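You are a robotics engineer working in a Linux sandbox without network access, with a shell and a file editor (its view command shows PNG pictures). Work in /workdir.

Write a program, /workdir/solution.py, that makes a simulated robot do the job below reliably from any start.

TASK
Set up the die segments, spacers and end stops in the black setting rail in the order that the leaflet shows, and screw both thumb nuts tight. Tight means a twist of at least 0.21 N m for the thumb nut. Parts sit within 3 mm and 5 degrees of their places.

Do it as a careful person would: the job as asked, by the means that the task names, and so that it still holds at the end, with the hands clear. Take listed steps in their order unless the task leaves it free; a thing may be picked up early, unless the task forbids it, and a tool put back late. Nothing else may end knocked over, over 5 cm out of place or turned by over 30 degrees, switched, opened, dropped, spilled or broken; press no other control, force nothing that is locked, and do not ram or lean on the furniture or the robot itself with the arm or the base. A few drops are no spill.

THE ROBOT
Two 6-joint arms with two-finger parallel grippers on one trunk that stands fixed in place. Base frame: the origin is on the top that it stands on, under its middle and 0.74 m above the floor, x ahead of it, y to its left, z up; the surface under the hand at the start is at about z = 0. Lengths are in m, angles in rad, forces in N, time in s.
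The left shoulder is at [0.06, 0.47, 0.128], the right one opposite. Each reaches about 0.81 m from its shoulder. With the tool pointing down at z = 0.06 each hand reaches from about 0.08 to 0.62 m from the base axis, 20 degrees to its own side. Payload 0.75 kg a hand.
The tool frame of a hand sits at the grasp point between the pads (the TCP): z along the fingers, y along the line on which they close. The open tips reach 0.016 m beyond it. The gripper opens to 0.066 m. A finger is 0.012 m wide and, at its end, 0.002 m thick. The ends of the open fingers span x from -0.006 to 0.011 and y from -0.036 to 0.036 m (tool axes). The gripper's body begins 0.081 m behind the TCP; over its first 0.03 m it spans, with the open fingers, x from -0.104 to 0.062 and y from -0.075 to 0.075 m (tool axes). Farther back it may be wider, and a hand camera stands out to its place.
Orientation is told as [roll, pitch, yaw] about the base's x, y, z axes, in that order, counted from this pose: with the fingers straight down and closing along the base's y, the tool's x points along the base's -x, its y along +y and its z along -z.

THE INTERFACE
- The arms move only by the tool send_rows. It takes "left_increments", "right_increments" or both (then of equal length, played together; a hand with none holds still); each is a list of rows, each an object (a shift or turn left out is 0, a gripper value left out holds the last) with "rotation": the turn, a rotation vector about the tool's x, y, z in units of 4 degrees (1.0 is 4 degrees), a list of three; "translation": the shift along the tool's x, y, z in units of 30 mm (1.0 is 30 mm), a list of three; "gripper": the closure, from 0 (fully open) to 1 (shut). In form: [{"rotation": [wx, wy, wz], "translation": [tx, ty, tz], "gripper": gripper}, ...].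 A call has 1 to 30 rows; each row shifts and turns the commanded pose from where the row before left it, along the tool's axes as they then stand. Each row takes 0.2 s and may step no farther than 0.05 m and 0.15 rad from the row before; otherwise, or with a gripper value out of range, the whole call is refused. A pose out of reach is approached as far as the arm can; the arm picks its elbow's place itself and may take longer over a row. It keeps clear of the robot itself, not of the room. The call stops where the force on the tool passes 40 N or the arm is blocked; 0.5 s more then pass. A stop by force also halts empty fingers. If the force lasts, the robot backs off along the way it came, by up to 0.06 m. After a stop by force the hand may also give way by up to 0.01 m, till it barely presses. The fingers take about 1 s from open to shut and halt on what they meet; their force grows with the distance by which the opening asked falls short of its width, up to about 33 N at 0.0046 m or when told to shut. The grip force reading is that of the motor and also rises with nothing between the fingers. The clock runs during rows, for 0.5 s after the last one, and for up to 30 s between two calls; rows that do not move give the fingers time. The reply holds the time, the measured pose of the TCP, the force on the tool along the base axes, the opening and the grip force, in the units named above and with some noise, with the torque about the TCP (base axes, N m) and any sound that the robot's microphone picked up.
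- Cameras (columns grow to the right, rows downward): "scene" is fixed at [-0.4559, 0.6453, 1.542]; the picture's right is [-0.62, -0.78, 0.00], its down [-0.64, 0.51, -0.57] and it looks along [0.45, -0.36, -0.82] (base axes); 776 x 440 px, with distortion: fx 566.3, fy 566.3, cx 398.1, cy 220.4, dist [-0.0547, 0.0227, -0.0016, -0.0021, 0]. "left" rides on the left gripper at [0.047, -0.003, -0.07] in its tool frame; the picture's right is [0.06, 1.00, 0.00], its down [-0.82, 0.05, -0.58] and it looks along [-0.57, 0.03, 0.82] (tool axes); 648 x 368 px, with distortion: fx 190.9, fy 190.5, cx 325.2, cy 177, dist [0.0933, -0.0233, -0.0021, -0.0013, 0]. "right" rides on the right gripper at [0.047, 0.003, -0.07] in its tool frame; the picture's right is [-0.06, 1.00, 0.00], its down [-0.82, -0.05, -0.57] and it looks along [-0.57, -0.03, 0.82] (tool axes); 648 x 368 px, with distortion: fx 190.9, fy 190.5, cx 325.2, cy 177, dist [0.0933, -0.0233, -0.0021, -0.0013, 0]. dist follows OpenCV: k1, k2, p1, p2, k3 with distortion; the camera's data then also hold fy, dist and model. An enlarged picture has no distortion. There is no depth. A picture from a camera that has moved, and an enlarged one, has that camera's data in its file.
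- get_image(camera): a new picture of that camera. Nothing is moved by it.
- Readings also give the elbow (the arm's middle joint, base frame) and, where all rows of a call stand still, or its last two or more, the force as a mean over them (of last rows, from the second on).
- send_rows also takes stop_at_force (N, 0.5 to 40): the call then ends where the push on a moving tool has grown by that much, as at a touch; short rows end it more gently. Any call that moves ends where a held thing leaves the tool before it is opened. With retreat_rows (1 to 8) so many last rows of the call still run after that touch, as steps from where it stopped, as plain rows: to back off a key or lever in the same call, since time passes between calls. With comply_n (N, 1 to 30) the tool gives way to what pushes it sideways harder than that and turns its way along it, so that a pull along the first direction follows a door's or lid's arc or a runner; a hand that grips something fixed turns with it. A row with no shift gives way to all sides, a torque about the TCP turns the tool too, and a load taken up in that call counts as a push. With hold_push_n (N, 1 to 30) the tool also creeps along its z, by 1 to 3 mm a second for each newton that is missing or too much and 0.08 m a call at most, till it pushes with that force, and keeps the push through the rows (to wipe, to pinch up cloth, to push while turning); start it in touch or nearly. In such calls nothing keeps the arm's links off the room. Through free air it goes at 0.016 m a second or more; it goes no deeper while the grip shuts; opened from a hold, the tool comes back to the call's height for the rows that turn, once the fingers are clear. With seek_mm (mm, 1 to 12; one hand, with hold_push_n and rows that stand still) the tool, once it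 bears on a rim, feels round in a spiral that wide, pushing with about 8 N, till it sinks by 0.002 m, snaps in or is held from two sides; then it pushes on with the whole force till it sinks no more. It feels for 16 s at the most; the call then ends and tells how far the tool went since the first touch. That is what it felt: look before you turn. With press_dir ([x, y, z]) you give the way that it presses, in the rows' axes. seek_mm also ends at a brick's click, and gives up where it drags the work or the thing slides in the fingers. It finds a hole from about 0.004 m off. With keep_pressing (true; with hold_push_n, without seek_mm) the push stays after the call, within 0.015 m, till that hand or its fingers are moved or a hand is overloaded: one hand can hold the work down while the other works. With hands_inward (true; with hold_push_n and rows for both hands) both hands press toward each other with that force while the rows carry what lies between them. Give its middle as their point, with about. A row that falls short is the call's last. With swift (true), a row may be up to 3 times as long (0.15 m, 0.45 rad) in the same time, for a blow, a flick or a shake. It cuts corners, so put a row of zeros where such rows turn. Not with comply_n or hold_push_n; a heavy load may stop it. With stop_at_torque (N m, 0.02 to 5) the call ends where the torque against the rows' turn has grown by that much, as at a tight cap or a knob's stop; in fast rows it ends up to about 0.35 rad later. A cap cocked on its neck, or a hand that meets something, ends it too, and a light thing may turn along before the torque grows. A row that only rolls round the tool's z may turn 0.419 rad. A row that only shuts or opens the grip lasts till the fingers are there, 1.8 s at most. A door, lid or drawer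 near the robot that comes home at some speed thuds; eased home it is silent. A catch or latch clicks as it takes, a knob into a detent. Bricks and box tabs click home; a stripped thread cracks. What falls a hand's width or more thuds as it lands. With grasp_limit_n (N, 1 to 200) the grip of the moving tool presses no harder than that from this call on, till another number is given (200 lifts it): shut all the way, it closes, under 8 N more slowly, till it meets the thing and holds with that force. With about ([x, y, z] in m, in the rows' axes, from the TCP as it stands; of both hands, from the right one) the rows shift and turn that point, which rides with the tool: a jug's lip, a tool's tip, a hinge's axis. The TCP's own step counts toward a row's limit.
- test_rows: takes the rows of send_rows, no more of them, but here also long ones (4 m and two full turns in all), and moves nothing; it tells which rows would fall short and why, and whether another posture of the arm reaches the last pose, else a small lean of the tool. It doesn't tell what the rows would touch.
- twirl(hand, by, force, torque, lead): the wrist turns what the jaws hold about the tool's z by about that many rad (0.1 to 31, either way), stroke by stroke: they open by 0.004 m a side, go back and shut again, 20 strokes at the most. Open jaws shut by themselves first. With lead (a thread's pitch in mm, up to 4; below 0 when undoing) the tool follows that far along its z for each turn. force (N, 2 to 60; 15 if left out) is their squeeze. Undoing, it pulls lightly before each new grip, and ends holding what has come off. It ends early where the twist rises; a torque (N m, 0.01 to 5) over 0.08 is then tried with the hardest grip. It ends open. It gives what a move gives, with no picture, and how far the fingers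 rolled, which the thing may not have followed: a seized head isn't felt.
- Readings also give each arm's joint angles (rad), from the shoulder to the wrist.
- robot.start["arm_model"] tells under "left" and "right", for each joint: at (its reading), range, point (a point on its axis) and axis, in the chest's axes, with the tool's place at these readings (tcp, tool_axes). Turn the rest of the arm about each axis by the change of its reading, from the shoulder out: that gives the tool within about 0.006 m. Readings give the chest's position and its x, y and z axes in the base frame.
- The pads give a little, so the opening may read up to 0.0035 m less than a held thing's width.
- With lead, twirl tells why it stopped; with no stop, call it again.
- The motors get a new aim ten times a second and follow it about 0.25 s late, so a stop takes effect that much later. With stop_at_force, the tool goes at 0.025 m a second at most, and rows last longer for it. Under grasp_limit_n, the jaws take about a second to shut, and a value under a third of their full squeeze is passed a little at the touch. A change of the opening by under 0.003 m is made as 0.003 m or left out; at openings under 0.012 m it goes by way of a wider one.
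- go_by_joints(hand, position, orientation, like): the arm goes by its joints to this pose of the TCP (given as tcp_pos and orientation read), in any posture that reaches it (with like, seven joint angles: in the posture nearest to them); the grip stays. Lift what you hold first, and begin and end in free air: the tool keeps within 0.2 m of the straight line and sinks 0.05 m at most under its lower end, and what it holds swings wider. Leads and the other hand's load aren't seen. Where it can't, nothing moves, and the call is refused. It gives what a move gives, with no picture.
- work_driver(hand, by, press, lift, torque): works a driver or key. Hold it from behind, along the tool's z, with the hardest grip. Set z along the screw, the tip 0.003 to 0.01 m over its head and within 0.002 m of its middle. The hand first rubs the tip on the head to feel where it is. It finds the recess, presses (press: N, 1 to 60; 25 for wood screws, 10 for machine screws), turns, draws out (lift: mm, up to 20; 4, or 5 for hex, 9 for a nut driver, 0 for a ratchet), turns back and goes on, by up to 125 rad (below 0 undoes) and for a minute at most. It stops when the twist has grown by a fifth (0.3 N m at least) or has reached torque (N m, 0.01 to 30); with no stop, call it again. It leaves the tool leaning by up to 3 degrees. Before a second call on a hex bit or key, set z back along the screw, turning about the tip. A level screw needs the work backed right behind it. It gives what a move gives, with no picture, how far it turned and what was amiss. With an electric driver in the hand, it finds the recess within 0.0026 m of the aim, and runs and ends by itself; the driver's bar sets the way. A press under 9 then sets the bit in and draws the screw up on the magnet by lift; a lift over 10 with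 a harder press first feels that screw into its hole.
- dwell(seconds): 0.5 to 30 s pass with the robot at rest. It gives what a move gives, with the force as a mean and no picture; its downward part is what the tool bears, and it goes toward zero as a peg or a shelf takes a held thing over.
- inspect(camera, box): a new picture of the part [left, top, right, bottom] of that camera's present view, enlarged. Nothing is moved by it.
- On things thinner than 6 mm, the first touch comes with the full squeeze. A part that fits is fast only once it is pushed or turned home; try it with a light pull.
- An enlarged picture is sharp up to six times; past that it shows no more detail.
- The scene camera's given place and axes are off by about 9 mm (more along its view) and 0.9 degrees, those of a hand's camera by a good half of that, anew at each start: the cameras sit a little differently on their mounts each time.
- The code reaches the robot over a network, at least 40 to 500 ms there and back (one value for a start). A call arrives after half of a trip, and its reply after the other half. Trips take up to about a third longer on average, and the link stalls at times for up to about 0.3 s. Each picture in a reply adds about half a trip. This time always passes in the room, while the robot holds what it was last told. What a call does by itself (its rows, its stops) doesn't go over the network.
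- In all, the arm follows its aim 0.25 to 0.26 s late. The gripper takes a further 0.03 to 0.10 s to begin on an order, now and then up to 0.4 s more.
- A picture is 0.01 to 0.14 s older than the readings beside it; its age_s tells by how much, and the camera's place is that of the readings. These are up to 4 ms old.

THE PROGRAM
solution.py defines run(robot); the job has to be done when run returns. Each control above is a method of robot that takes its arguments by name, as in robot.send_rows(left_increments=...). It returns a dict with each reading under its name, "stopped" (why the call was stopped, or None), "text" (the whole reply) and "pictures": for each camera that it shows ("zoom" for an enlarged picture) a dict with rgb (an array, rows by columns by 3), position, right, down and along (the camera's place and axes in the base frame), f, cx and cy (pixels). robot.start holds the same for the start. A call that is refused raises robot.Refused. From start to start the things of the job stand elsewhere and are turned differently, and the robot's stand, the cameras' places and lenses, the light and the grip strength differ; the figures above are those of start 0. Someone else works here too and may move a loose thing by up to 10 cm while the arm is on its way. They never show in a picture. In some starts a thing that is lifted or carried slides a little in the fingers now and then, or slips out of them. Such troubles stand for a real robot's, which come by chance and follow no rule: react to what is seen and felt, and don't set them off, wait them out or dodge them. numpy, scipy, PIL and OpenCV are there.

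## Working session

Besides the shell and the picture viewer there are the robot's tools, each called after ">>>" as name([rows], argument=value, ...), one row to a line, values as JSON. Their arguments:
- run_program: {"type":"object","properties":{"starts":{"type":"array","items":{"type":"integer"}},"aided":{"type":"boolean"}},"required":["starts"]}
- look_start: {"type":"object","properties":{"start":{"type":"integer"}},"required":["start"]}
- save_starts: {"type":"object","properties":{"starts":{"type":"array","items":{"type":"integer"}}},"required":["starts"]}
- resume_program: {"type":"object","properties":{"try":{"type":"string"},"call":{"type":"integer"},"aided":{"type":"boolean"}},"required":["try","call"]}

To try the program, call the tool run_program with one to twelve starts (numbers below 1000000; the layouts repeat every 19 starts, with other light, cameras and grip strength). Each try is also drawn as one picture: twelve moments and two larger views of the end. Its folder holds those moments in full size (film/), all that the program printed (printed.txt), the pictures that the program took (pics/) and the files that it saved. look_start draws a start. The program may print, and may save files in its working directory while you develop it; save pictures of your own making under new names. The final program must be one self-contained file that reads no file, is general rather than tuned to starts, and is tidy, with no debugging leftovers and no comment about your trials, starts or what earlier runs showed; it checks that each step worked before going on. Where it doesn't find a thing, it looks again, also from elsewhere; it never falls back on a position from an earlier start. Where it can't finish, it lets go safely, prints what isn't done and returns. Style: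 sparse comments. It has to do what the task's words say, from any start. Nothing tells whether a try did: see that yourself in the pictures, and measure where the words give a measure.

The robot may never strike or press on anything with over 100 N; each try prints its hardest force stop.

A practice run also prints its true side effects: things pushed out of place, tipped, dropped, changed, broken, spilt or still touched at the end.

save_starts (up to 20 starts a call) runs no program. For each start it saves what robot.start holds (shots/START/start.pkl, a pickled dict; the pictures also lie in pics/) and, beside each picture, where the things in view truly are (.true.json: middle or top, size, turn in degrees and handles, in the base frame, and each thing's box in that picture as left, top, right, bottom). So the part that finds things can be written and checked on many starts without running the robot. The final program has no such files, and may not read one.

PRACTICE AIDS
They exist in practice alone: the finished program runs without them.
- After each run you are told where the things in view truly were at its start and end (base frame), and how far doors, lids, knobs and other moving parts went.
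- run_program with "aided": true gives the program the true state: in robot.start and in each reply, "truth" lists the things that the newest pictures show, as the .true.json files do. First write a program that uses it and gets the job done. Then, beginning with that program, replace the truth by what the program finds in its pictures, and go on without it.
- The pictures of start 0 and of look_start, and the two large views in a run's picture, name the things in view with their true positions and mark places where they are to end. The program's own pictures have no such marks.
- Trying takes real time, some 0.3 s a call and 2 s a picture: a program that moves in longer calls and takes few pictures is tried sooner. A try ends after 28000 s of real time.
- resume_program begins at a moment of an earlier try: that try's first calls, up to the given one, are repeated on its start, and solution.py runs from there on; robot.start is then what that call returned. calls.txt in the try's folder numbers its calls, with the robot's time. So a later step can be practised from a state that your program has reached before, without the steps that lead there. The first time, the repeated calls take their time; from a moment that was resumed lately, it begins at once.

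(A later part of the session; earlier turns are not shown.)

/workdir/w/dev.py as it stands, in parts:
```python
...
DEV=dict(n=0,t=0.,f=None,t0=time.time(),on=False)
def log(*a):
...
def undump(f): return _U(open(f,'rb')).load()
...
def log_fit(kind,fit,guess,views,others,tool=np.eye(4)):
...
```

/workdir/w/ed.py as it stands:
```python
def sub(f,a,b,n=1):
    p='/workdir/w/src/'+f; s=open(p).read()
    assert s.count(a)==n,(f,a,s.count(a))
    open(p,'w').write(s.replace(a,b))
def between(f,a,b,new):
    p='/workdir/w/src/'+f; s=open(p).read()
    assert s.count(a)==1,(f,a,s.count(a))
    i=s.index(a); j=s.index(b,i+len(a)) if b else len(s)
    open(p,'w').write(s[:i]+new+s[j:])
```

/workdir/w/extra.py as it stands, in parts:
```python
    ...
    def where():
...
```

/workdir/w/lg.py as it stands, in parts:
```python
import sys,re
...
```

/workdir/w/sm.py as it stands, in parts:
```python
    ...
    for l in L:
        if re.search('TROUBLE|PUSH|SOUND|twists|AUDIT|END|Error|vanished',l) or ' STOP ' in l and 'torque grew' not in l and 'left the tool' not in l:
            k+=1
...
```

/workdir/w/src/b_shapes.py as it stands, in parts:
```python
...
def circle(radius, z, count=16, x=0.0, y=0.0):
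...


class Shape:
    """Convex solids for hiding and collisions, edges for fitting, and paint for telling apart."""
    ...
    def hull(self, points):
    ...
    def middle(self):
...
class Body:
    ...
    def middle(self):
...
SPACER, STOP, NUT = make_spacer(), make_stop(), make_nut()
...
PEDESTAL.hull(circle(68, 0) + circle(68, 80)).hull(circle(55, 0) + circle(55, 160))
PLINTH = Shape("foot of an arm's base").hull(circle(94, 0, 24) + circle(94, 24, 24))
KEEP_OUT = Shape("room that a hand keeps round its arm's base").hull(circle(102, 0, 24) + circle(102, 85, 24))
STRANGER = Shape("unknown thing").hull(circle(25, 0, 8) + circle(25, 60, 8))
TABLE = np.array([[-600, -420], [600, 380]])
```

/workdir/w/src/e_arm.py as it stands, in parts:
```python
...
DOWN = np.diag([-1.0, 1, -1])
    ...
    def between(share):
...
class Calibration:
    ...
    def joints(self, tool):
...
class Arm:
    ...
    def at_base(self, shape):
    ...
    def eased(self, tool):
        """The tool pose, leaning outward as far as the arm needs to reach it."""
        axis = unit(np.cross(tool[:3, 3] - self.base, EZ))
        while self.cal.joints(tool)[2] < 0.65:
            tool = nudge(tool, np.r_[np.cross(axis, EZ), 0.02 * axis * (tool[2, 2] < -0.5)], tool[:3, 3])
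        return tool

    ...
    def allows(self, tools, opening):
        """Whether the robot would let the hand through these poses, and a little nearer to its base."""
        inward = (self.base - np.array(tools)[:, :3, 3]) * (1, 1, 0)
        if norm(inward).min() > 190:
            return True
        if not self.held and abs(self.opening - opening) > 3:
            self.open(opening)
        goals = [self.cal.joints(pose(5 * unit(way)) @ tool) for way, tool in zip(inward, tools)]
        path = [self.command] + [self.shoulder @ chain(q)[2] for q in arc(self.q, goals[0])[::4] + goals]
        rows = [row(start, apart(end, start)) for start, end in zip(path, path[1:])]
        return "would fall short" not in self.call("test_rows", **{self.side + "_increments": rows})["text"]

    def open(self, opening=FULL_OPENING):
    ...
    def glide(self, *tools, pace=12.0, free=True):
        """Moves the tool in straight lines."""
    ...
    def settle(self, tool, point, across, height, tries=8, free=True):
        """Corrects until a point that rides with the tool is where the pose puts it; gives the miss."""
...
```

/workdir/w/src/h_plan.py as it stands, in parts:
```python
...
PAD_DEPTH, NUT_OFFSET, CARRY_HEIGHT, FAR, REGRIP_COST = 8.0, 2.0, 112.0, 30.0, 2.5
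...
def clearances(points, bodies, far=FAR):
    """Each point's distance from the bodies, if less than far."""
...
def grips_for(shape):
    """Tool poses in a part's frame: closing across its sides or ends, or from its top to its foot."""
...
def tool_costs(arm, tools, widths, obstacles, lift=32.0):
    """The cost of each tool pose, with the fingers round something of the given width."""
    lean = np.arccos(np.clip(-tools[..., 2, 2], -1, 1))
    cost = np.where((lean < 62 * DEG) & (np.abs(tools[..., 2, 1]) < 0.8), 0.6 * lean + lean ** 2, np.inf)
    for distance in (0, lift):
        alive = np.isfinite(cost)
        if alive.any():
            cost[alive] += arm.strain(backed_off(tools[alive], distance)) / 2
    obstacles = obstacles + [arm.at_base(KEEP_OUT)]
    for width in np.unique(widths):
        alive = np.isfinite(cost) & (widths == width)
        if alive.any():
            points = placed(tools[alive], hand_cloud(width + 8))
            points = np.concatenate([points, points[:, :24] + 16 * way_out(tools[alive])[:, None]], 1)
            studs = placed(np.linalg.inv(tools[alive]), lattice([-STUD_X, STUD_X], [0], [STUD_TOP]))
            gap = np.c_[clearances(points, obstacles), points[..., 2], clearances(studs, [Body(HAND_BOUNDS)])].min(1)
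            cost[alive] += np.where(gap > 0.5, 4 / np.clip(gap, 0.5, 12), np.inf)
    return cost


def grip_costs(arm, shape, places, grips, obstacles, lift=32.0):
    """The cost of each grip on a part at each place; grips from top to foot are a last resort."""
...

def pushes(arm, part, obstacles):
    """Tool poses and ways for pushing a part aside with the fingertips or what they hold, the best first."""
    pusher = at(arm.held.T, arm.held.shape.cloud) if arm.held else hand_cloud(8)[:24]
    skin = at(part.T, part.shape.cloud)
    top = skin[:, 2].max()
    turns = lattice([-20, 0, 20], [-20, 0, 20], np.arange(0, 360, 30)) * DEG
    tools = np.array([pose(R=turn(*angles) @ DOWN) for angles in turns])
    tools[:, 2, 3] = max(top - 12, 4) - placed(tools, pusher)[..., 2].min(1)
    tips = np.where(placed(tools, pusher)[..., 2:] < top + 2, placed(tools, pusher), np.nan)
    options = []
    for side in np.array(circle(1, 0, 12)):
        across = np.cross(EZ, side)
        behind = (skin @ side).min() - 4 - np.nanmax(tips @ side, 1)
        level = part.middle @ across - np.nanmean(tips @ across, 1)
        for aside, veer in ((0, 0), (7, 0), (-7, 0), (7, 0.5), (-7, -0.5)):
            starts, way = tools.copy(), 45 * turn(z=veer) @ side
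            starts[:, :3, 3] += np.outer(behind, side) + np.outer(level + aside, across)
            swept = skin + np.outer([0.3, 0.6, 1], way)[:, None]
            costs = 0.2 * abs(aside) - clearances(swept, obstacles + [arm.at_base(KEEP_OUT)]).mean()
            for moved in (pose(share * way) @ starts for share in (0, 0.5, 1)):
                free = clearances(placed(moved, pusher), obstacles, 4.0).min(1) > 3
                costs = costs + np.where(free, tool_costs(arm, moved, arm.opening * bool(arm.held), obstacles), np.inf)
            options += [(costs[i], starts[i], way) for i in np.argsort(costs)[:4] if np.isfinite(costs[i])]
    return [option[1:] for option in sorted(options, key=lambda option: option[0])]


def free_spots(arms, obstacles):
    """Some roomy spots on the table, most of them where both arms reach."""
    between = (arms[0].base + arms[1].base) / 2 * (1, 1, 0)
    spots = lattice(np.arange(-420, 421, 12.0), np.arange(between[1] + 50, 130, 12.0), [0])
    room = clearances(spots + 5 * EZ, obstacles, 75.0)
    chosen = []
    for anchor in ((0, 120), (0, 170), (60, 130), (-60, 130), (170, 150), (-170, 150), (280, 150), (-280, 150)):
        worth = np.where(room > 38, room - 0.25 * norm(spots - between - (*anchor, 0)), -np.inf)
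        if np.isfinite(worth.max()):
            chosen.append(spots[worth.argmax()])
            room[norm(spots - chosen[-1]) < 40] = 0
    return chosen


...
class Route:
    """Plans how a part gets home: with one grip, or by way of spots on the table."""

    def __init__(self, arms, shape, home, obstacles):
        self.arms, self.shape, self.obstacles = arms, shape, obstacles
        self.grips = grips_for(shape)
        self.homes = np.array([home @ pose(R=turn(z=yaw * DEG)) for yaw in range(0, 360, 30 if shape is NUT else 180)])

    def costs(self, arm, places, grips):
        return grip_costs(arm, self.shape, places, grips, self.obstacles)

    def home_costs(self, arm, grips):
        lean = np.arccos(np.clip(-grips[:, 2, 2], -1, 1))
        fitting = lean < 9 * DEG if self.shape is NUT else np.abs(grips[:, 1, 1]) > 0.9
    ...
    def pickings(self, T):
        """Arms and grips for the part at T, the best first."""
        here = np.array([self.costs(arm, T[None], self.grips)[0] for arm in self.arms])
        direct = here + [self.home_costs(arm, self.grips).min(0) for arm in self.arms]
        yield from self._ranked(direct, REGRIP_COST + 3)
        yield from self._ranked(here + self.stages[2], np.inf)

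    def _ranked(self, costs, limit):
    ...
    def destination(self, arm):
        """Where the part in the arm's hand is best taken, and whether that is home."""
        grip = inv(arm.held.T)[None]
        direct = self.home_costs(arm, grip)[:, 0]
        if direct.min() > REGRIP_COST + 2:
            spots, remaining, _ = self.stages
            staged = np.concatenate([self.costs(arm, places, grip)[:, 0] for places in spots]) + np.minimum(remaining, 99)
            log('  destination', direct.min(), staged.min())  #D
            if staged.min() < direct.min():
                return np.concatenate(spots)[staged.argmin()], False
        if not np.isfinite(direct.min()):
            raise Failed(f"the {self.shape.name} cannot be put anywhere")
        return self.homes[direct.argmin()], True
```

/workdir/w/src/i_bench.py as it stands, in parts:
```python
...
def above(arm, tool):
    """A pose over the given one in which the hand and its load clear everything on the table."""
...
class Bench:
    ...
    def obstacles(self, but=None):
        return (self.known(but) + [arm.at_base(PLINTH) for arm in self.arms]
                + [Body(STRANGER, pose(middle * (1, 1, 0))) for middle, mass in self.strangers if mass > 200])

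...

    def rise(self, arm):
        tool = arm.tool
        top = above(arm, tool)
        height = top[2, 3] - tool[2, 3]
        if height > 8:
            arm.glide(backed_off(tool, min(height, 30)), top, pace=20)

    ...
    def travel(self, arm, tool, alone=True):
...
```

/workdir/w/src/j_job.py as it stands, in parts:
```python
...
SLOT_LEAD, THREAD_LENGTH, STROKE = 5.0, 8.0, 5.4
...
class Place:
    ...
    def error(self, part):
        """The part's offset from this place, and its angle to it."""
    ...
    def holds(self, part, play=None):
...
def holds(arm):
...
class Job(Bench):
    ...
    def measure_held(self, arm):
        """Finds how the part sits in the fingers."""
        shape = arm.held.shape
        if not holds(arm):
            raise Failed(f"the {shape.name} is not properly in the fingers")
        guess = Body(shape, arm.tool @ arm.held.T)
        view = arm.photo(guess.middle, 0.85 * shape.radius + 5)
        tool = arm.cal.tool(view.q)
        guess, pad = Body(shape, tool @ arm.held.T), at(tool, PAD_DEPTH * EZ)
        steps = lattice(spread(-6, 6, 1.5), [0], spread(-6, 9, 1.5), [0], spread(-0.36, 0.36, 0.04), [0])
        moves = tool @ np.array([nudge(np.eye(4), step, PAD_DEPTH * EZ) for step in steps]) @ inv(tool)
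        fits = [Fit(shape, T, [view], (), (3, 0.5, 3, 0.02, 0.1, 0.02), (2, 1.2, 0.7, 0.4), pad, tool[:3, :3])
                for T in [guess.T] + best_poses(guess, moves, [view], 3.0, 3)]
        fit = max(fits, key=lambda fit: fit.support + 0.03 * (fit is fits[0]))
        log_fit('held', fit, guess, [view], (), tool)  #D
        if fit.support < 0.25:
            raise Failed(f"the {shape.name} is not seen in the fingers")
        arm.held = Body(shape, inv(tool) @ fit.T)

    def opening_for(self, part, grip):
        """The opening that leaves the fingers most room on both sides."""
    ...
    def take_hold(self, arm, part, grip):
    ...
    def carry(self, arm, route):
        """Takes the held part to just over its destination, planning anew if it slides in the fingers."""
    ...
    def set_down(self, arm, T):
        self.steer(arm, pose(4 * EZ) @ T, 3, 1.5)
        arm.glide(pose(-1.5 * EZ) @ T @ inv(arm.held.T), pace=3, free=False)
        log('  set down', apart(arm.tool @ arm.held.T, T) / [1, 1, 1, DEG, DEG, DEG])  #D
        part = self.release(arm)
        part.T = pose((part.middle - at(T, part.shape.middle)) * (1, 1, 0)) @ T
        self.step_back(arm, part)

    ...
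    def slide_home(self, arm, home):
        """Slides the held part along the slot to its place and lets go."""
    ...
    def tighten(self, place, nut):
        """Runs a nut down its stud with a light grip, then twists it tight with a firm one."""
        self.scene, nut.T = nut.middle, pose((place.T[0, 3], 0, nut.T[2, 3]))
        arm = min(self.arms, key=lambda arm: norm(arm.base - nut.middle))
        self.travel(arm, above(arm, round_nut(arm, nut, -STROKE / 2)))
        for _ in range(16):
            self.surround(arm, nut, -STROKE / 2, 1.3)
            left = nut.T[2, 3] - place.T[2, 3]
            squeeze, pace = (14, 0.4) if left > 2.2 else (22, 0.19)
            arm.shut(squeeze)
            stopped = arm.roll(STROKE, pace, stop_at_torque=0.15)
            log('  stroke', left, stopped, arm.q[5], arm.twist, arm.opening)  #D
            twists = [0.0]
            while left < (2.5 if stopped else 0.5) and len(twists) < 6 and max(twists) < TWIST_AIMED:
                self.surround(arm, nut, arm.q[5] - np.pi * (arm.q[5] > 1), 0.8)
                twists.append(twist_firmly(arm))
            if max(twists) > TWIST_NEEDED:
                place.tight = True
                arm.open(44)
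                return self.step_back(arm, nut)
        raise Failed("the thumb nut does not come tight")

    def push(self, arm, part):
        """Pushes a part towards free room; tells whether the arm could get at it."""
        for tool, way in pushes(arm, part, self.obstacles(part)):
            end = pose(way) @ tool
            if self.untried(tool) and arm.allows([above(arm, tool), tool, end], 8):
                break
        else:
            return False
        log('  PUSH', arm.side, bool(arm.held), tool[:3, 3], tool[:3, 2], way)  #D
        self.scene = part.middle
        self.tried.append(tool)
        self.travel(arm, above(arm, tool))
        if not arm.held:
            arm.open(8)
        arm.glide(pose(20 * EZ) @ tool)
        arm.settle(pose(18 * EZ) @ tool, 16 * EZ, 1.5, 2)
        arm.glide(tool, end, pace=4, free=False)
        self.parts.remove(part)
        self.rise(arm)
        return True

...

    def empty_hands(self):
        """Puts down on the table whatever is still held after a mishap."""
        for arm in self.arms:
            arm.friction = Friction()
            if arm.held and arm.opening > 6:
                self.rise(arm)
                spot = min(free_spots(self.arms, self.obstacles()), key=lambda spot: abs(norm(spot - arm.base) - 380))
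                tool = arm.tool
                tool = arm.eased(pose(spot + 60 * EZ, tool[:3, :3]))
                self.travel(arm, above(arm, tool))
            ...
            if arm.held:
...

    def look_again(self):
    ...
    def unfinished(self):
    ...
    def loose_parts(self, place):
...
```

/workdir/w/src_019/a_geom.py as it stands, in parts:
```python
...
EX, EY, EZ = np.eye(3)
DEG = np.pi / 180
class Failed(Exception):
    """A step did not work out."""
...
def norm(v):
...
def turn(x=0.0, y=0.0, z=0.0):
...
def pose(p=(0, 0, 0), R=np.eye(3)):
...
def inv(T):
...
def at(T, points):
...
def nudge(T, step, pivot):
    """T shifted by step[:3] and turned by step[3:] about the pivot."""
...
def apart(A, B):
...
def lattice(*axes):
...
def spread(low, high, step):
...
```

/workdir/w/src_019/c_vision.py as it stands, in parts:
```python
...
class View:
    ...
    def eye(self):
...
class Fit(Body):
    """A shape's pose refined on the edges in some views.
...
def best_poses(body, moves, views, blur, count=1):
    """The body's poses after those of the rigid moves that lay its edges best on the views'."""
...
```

>>> resume_program(try="021_start16", call=53, aided=true)

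```text
start 16: the program ran to its end; ended at 213 s after 129 calls; force stops 0; side effects: ds blue25 is still touched; picture: runs/022_start16/film.png
truly, at the start (base frame, m): end stop middle [0.218, 0.412, 0.047], turned -90.0 degrees; long yellow die segment middle [0.381, 0.385, 0.031], turned 124.0 degrees; short yellow die segment middle [0.217, 0.349, 0.044], turned -90.0 degrees; middle yellow die segment middle [0.33, 0.151, 0.031], turned -87.0 degrees; spacer block middle [0.263, 0.488, 0.022], turned 12.0 degrees; middle blue die segment middle [0.372, -0.199, 0.031], turned 25.0 degrees; long blue die segment middle [0.368, 0.07, 0.031], turned -18.0 degrees; short blue die segment middle [0.302, 0.371, 0.044], turned -90.0 degrees; spacer block middle [0.096, -0.359, 0.022], turned -97.0 degrees; short green die segment middle [0.218, -0.408, 0.044], turned -90.0 degrees; middle green die segment middle [0.145, -0.468, 0.054], turned 100.0 degrees; long green die segment middle [0.384, -0.136, 0.031], turned 2.0 degrees; end stop middle [0.218, -0.472, 0.047], turned -90.0 degrees; thumb nut middle [0.142, 0.001, 0.009], turned -5.0 degrees; thumb nut middle [0.201, -0.563, 0.009], turned 150.0 degrees; longest green die segment middle [0.303, -0.46, 0.044], turned -90.0 degrees
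truly, at the end (base frame, m): end stop middle [0.218, 0.412, 0.047], turned -90.0 degrees; long yellow die segment middle [0.381, 0.385, 0.031], turned 124.0 degrees; short yellow die segment middle [0.217, 0.349, 0.044], turned -90.0 degrees; middle yellow die segment middle [0.33, 0.151, 0.031], turned -87.0 degrees; spacer block middle [0.263, 0.488, 0.022], turned 12.0 degrees; middle blue die segment middle [0.157, -0.388, 0.135], turned 130.0 degrees; long blue die segment middle [0.368, 0.07, 0.031], turned -18.0 degrees; short blue die segment middle [0.302, 0.371, 0.044], turned -90.0 degrees; spacer block middle [0.096, -0.359, 0.022], turned -97.0 degrees; short green die segment middle [0.218, -0.408, 0.044], turned -90.0 degrees; middle green die segment middle [0.151, -0.469, 0.054], turned 103.0 degrees; long green die segment middle [0.384, -0.136, 0.031], turned 2.0 degrees; end stop middle [0.218, -0.472, 0.047], turned -90.0 degrees; thumb nut middle [0.142, 0.001, 0.009], turned -5.0 degrees; thumb nut middle [0.201, -0.563, 0.009], turned 150.0 degrees; longest blue die segment middle [0.303, -0.337, 0.044], turned -90.0 degrees
```

```bash
cd /workdir && python3 w/lg.py 022_start16 | grep -E 'PROBE|held|TROUBLE|Error|File' | cut -c1-170
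```

```text
  64  99  held blue 25 m n 314 sup 0.90 moved [-0.7 0.1 1.] [-0.7 0.3 -0.3] at [169.6 111.1 135.1]
  71  110 PROBE -45 [71.4 90.4] 4 14 [-3.2 3.6 20.8]
  83  120 PROBE -45 [82.8 82.4] 7 14 [3.6 3.1 22.4]
  93  129 PROBE -45 [92.4 82.3] 7 14 [4.5 1.3 26.8]
 104  138 PROBE -45 [105. 82.] 7 14 [-4.9 9.7 22.9]
 112  146 PROBE -45 [111.7 69.3] 5 18 [8.8 -20.8 1.5]
 121  155 PROBE -45 [119.3 62.2] 5 18 [15.5 -13.5 3.6]
 124  158  held blue 25 m n 305 sup 0.91 moved [2.3 0. -6.5] [-0.1 5.8 -0.4] at [532.8 -113.5 137.1]
 131  168 PROBE 40 [74.7 93.9] 3 14 [-0.2 5.1 21.]
 144  178 PROBE 40 [83.1 80.6] 8 14 [-5.9 -4.8 18.9]
 156  189 PROBE 40 [93.2 80.4] 8 14 [-10.3 -6.9 23.3]
 167  198 PROBE 40 [103.9 80.3] 8 14 [-7.7 -9.2 24.6]
 173  205 PROBE 40 [121.2 70.7] 3 18 [16.5 12.3 -8.2]
 179  211 PROBE 40 [125.6 61.] 1 18 [14.7 13.6 -13.7]
 182  213  held blue 25 m n 287 sup 0.89 moved [0.1 -0. -4.9] [-0.6 3.1 -0.1] at [358.3 -102.9 135.5]
```

```bash
cd /workdir && rm w/extra.py && cat > /tmp/e4.py <<'EOF'
exec(open('/workdir/w/ed.py').read())
between('b_shapes.py','PLINTH =','STRANGER =','''KEEP_OUT = Shape("room round an arm's base").hull(circle(108, 0, 24) + circle(108, 84, 24))
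''')
sub('i_bench.py','arm.at_base(PLINTH)','arm.at_base(KEEP_OUT)')
sub('h_plan.py','''    obstacles = obstacles + [arm.at_base(KEEP_OUT)]
''','')
between('h_plan.py','def pushes(','def free_spots','''def pushes(arm, part, obstacles):
    """Tool poses and ways for pushing a part aside with the fingertips, the best first."""
    skin = at(part.T, part.shape.cloud)
    turns = lattice([-20, 0, 20], [-20, 0, 20], np.arange(0, 360, 30)) * DEG
    tools = np.array([pose(R=turn(*angles) @ DOWN) for angles in turns]) @ pose(-16 * EZ)
    options = []
    for side, aside in itertools.product(np.array(circle(1, 0, 16)), (0, 5, -5)):
        start = part.middle + aside * np.cross(EZ, side) + (((skin - part.middle) @ side).min() - 11) * side
        start[2] = max(skin[:, 2].max() - 12, 6)
        room = clearances(skin + np.outer([10, 25, 40], side)[:, None], obstacles).mean()
        costs = sum(tool_costs(arm, pose(start + gone * side) @ tools, 0, obstacles) for gone in (0, 22, 44)) / 3
        costs += 0.2 * abs(aside) - room
        options += [(costs[i], pose(start) @ tools[i], 44 * side) for i in np.argsort(costs)[:4]]
    return [option[1:] for option in sorted(options, key=lambda option: option[0]) if np.isfinite(option[0])]


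''')
sub('h_plan.py','''    """Plans how a part gets home: with one grip, or by way of spots on the table."""

    def __init__(self, arms, shape, home, obstacles):
        self.arms, self.shape, self.obstacles = arms, shape, obstacles
''','''    """Plans how a part gets home: with one grip if it is due, or by way of spots on the table."""

    def __init__(self, arms, shape, home, obstacles, due=True):
        self.arms, self.shape, self.obstacles, self.due = arms, shape, obstacles, due
''')
sub('h_plan.py','yield from self._ranked(direct, REGRIP_COST + 3)','yield from self._ranked(direct, (REGRIP_COST + 3) * self.due)')
sub('h_plan.py','''        direct = self.home_costs(arm, grip)[:, 0]
''','''        direct = np.where(self.due, self.home_costs(arm, grip)[:, 0], np.inf)
''')
sub('e_arm.py','''        while self.cal.joints(tool)[2] < 0.65:
''','''        while (q := self.cal.joints(tool))[2] < 0.65 or q[4] > 2.1 and tool[2, 2] < -0.5:
''')
sub('e_arm.py','''        if not self.held and abs(self.opening - opening) > 3:
''','''        if abs(self.opening - opening) > 3:
''')
between('j_job.py','    def push(self, arm, part):','    def empty_hands','''    def worth_trying(self, arm, opening, tool, *onward):
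        attempts = sum(norm(apart(tool, old) / (8, 8, 8, 0.3, 0.3, 0.3)) < 1 for old in self.tried)
        return attempts < 2 and arm.allows([above(arm, tool), tool, *onward], opening)

    def choose_grip(self, part, route):
        for arm, grip in itertools.islice(route.pickings(part.T), 40):
            if self.worth_trying(arm, self.opening_for(part, grip), part.T @ grip):
                log('  picking', *DEV['pick'])  #D
                return arm, grip
        return None

    def move(self, part, place, due=True):
        """Takes a part one step on, to its place or to a spot for regripping; tells whether it could be gripped."""
        route = Route(self.arms, part.shape, place.T, self.obstacles(part), due)
        choice = self.choose_grip(part, route)
        if not choice:
            return False
        arm, grip = choice
        self.take_hold(arm, part, grip)
        if part.shape not in (STOP, NUT) and place.holds(part, 12) and abs(grip[1, 1]) > 0.9:
            arm.held.T = inv(arm.tool) @ part.T
            self.slide_home(arm, pose(-place.error(part)[0][0] * EX) @ part.T)
        else:
            T, home = self.carry(arm, route)
            (self.insert if home else self.set_down)(arm, T)
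        return True

    def clear_round(self, part, place):
        """Sets aside a later part that keeps the fingers from this one; tells whether there was one."""
        for later in self.unfinished()[1:]:
            for other in self.loose_parts(later):
                if other is not part and norm(other.middle - part.middle) < 90:
                    rest = [body for body in self.obstacles(part) if body is not other]
                    if self.choose_grip(part, Route(self.arms, part.shape, place.T, rest)):
                        log('  CLEAR', other.shape.name)  #D
                        if self.move(other, later, due=False):
                            return True
        return False

    def push_free(self, part):
        """Pushes a part that cannot be gripped towards free room."""
        arm, self.scene = self.nearest_arm(part), part.middle
        for tool, way in pushes(arm, part, self.obstacles(part)):
            if self.worth_trying(arm, 8, tool, pose(way) @ tool):
                break
        else:
            raise Failed(f"the {part.shape.name} cannot be reached")
        log('  PUSH', arm.side, tool[:3, 3], tool[:3, 2], way)  #D
        self.tried.append(tool)
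        self.travel(arm, above(arm, tool))
        arm.open(8)
        arm.glide(pose(20 * EZ) @ tool)
        arm.settle(pose(18 * EZ) @ tool, 16 * EZ, 1.5, 2)
        arm.glide(tool, pose(way) @ tool, pace=4, free=False)
        self.parts.remove(part)
        self.look_again()

    def fill(self, place):
        part = min(self.loose_parts(place), key=lambda part: (norm(place.error(part)[0]) > 25, part.middle[0]))
        log('FILL', place.shape.name, place.T[:3, 3], 'from', part.middle, 'up', part.T[:3, 2])  #D
        offset, angle = place.error(part)
        if part.shape is NUT and norm(offset[:2]) < 3 and offset[2] < THREAD_LENGTH + 3 and angle < 0.3:
            self.tighten(place, part)
        elif not (self.move(part, place) or self.clear_round(part, place)):
            self.push_free(part)

''')
sub('j_job.py','''        arm = min(self.arms, key=lambda arm: norm(arm.base - nut.middle))
''','''        arm = self.nearest_arm(nut)
''')
sub('i_bench.py','''    def rise(self, arm):
''','''    def nearest_arm(self, part):
        return min(self.arms, key=lambda arm: norm(arm.base - part.middle))

    def rise(self, arm):
''')
EOF
python3 /tmp/e4.py; sed -i 's/TROUBLE|PUSH/TROUBLE|PUSH|CLEAR/' w/sm.py; w/mk.sh 45
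export OMP_NUM_THREADS=1 OPENBLAS_NUM_THREADS=1; cat > w/r3.py <<'EOF'
exec(open('/workdir/w/lib.py').read())
job=undump('/workdir/runs/020_start16/c0388.pk'); arm=job.arms[1]
for name,x in (('spacer',330),('green 25',460),('end stop',442),('thumb',533)):
    part=[p for p in job.parts if p.shape.name.startswith(name) and abs(p.middle[0]-x)<20][0]
    print(part.middle,arm.base)
    for skip in (None,STOP):
        g=grips_for(part.shape); c=grip_costs(arm,part.shape,part.T[None],g,[b for b in job.obstacles(part) if b.shape is not skip])[0]
        print('grips',np.isfinite(c).sum(),np.sort(c)[:5])
    t=time.time(); o=pushes(arm,part,job.obstacles(part)); print(name,len(o),time.time()-t)
    for T,w in o[:12:3]: print('  ',T[:3,3],T[:3,2],T[:3,0],w)
EOF
python3 w/r3.py
```

```text
[ 329.6 -164.3   21.8] [ 441.4 -204.1  128.3]
grips 4 [2.8 3.2 3.4 3.4 inf]
grips 4 [2.8 3.2 3.4 3.4 inf]
spacer 40 1.2958548069000244
   [ 340.  -138.9   46.4] [ 0.3 -0.2 -0.9] [ 0.8 -0.5  0.3] [-24.4 -36.6   0. ]
   [ 339.6 -136.1   45.5] [ 0.3 -0.3 -0.9] [ 0.9 -0.   0.3] [-24.4 -36.6   0. ]
   [ 333.3 -137.1   45.5] [ 0.5 -0.1 -0.9] [ 0.5 -0.8  0.3] [-24.4 -36.6   0. ]
   [ 319.9 -186.4   46.4] [ 0.3 -0.2 -0.9] [ 0.8 -0.5  0.3] [ 8.6 43.2  0. ]
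[460.4 -84.9  26.1] [ 441.4 -204.1  128.3]
grips 1 [3.5 inf inf inf inf]
grips 5 [0.7 1.  1.4 3.3 3.5]
green 25 45 1.4941425323486328
   [433.3 -84.8  59.8] [-0.  -0.3 -0.9] [-0.  -0.9  0.3] [43.2  8.6  0. ]
   [438.  -74.2  59.8] [-0.3  0.  -0.9] [-0. -1.  0.] [43.2 -8.6  0. ]
   [493.8 -85.3  58.9] [-0.3 -0.3 -0.9] [ 0.   0.9 -0.3] [-43.2   8.6   0. ]
   [493.9 -74.2  58.9] [-0.3 -0.3 -0.9] [ 0.   0.9 -0.3] [-43.2  -8.6   0. ]
[441.8 -42.6  47.2] [ 441.4 -204.1  128.3]
grips 31 [0.3 0.5 0.5 0.5 0.5]
grips 31 [0.3 0.5 0.5 0.5 0.5]
end stop 192 1.1614468097686768
   [411.2 -48.7  78.2] [ 0.  0. -1.] [-0. -1.  0.] [43.2  8.6  0. ]
   [411.2 -48.7  78.2] [ 0.  0. -1.] [ 0.5 -0.9  0. ] [43.2  8.6  0. ]
   [447.1 -69.3  78.2] [ 0.  0. -1.] [ 0.5 -0.9  0. ] [-8.6 43.2  0. ]
   [436.5 -69.2  78.2] [ 0.  0. -1.] [-0. -1.  0.] [ 8.6 43.2  0. ]
[533.3 -59.4   8.7] [ 441.4 -204.1  128.3]
grips 46 [0.8 0.8 0.9 0.9 0.9]
grips 49 [0.8 0.8 0.9 0.9 0.9]
thumb 192 1.2007079124450684
   [518.9 -37.9  22. ] [ 0.  0. -1.] [ 0.5 -0.9  0. ] [ 24.4 -36.6   0. ]
   [511.8 -45.1  22. ] [ 0.  0. -1.] [ 0.5 -0.9  0. ] [ 36.6 -24.4   0. ]
   [507.9 -64.5  22. ] [ 0.  0. -1.] [-0.9  0.5  0. ] [43.2  8.6  0. ]
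   [511.8 -45.1  22. ] [ 0.  0. -1.] [-0.9  0.5  0. ] [ 36.6 -24.4   0. ]
```

```bash
cd /workdir && grep -h ' held ' runs/01[59]_*/log.txt | grep sup | sed 's/.*held \(.\{9\}\).* sup \([0-9.]*\) .*/\2 \1/' | sort -n | awk '{a[NR]=$0} END{print NR; for(i=1;i<=14;i++) print a[i]}' | tr '\n' ';'; echo; grep -h ' refit ' runs/01[59]_*/log.txt | sed 's/.*refit \(.\{9\}\).* sup \([0-9.]*\) .*/\2 \1/' | sort -n | awk '{a[NR]=$0} END{print NR; for(i=1;i<=24;i++) print a[i]}' | tr '\n' ';'
```

```text
508;0.64 green 25 ;0.65 green 40 ;0.66 green 40 ;0.66 green 40 ;0.66 green 40 ;0.68 green 25 ;0.68 green 40 ;0.69 green 40 ;0.71 green 25 ;0.71 yellow 40;0.72 green 25 ;0.73 green 40 ;0.77 blue 25 m;0.77 yellow 40;
764;0.00 thumb nut;0.19 thumb nut;0.24 blue 25 m;0.53 green 15 ;0.57 green 40 ;0.58 green 25 ;0.59 blue 25 m;0.59 green 15 ;0.60 blue 15 m;0.60 green 15 ;0.60 green 25 ;0.60 green 40 ;0.60 spacer n ;0.61 green 15 ;0.62 blue 25 m;0.62 green 15 ;0.62 green 15 ;0.63 green 15 ;0.63 green 25 ;0.63 green 40 ;0.63 green 40 ;0.63 spacer n ;0.64 green 15 ;0.64 green 25 ;
```

```bash
cd /workdir && cat > /tmp/e5.py <<'EOF'
exec(open('/workdir/w/ed.py').read())
between('j_job.py','        steps = lattice(spread(-6, 6, 1.5)','''        arm.held = Body(shape, inv(tool) @ fit.T)''','''        for tilt in (0, 0.7, -0.7):
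            steps = lattice(spread(-6, 6, 1.5), [0], spread(-7.5, 9, 1.5), [0], tilt + spread(-0.36, 0.36, 0.04), [0])
            moves = tool @ np.array([nudge(np.eye(4), step, PAD_DEPTH * EZ) for step in steps]) @ inv(tool)
            fits += [Fit(shape, T, [view], (), (3, 0.5, 3, 0.02, 0.1, 0.02), (2, 1.2, 0.7, 0.4), pad, tool[:3, :3])
                     for T in [guess.T] + best_poses(guess, moves, [view], 3.0, 3)]
            fit = max(fits, key=lambda fit: fit.support + 0.03 * (fit is fits[0]))
            if fit.support > 0.55:
                break
        log_fit('held', fit, guess, [view], (), tool)  #D
        if fit.support < 0.33:
            raise Failed(f"the {shape.name} is not seen in the fingers")
''')
sub('j_job.py','''        guess, pad = Body(shape, tool @ arm.held.T), at(tool, PAD_DEPTH * EZ)
''','''        guess, pad, fits = Body(shape, tool @ arm.held.T), at(tool, PAD_DEPTH * EZ), []
''')
sub('j_job.py','''        arm.glide(pose(-1.5 * EZ) @ T @ inv(arm.held.T), pace=3, free=False)
''','''        for depth in (1.5, 3, 4.5):
            arm.glide(pose(-depth * EZ) @ T @ inv(arm.held.T), pace=3, free=False)
            if (arm.tool @ arm.held.T - T)[2, 3] < 0.3:
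                break
''')
sub('h_plan.py','''        costs += 0.2 * abs(aside) - room
''','''        costs += 0.2 * abs(aside) - room + max(abs(part.middle[0] + 60 * side[0]) + 40 - TABLE[1, 0], 0)
''')
EOF
python3 /tmp/e5.py; w/mk.sh 50
```

```text
(no output)
```

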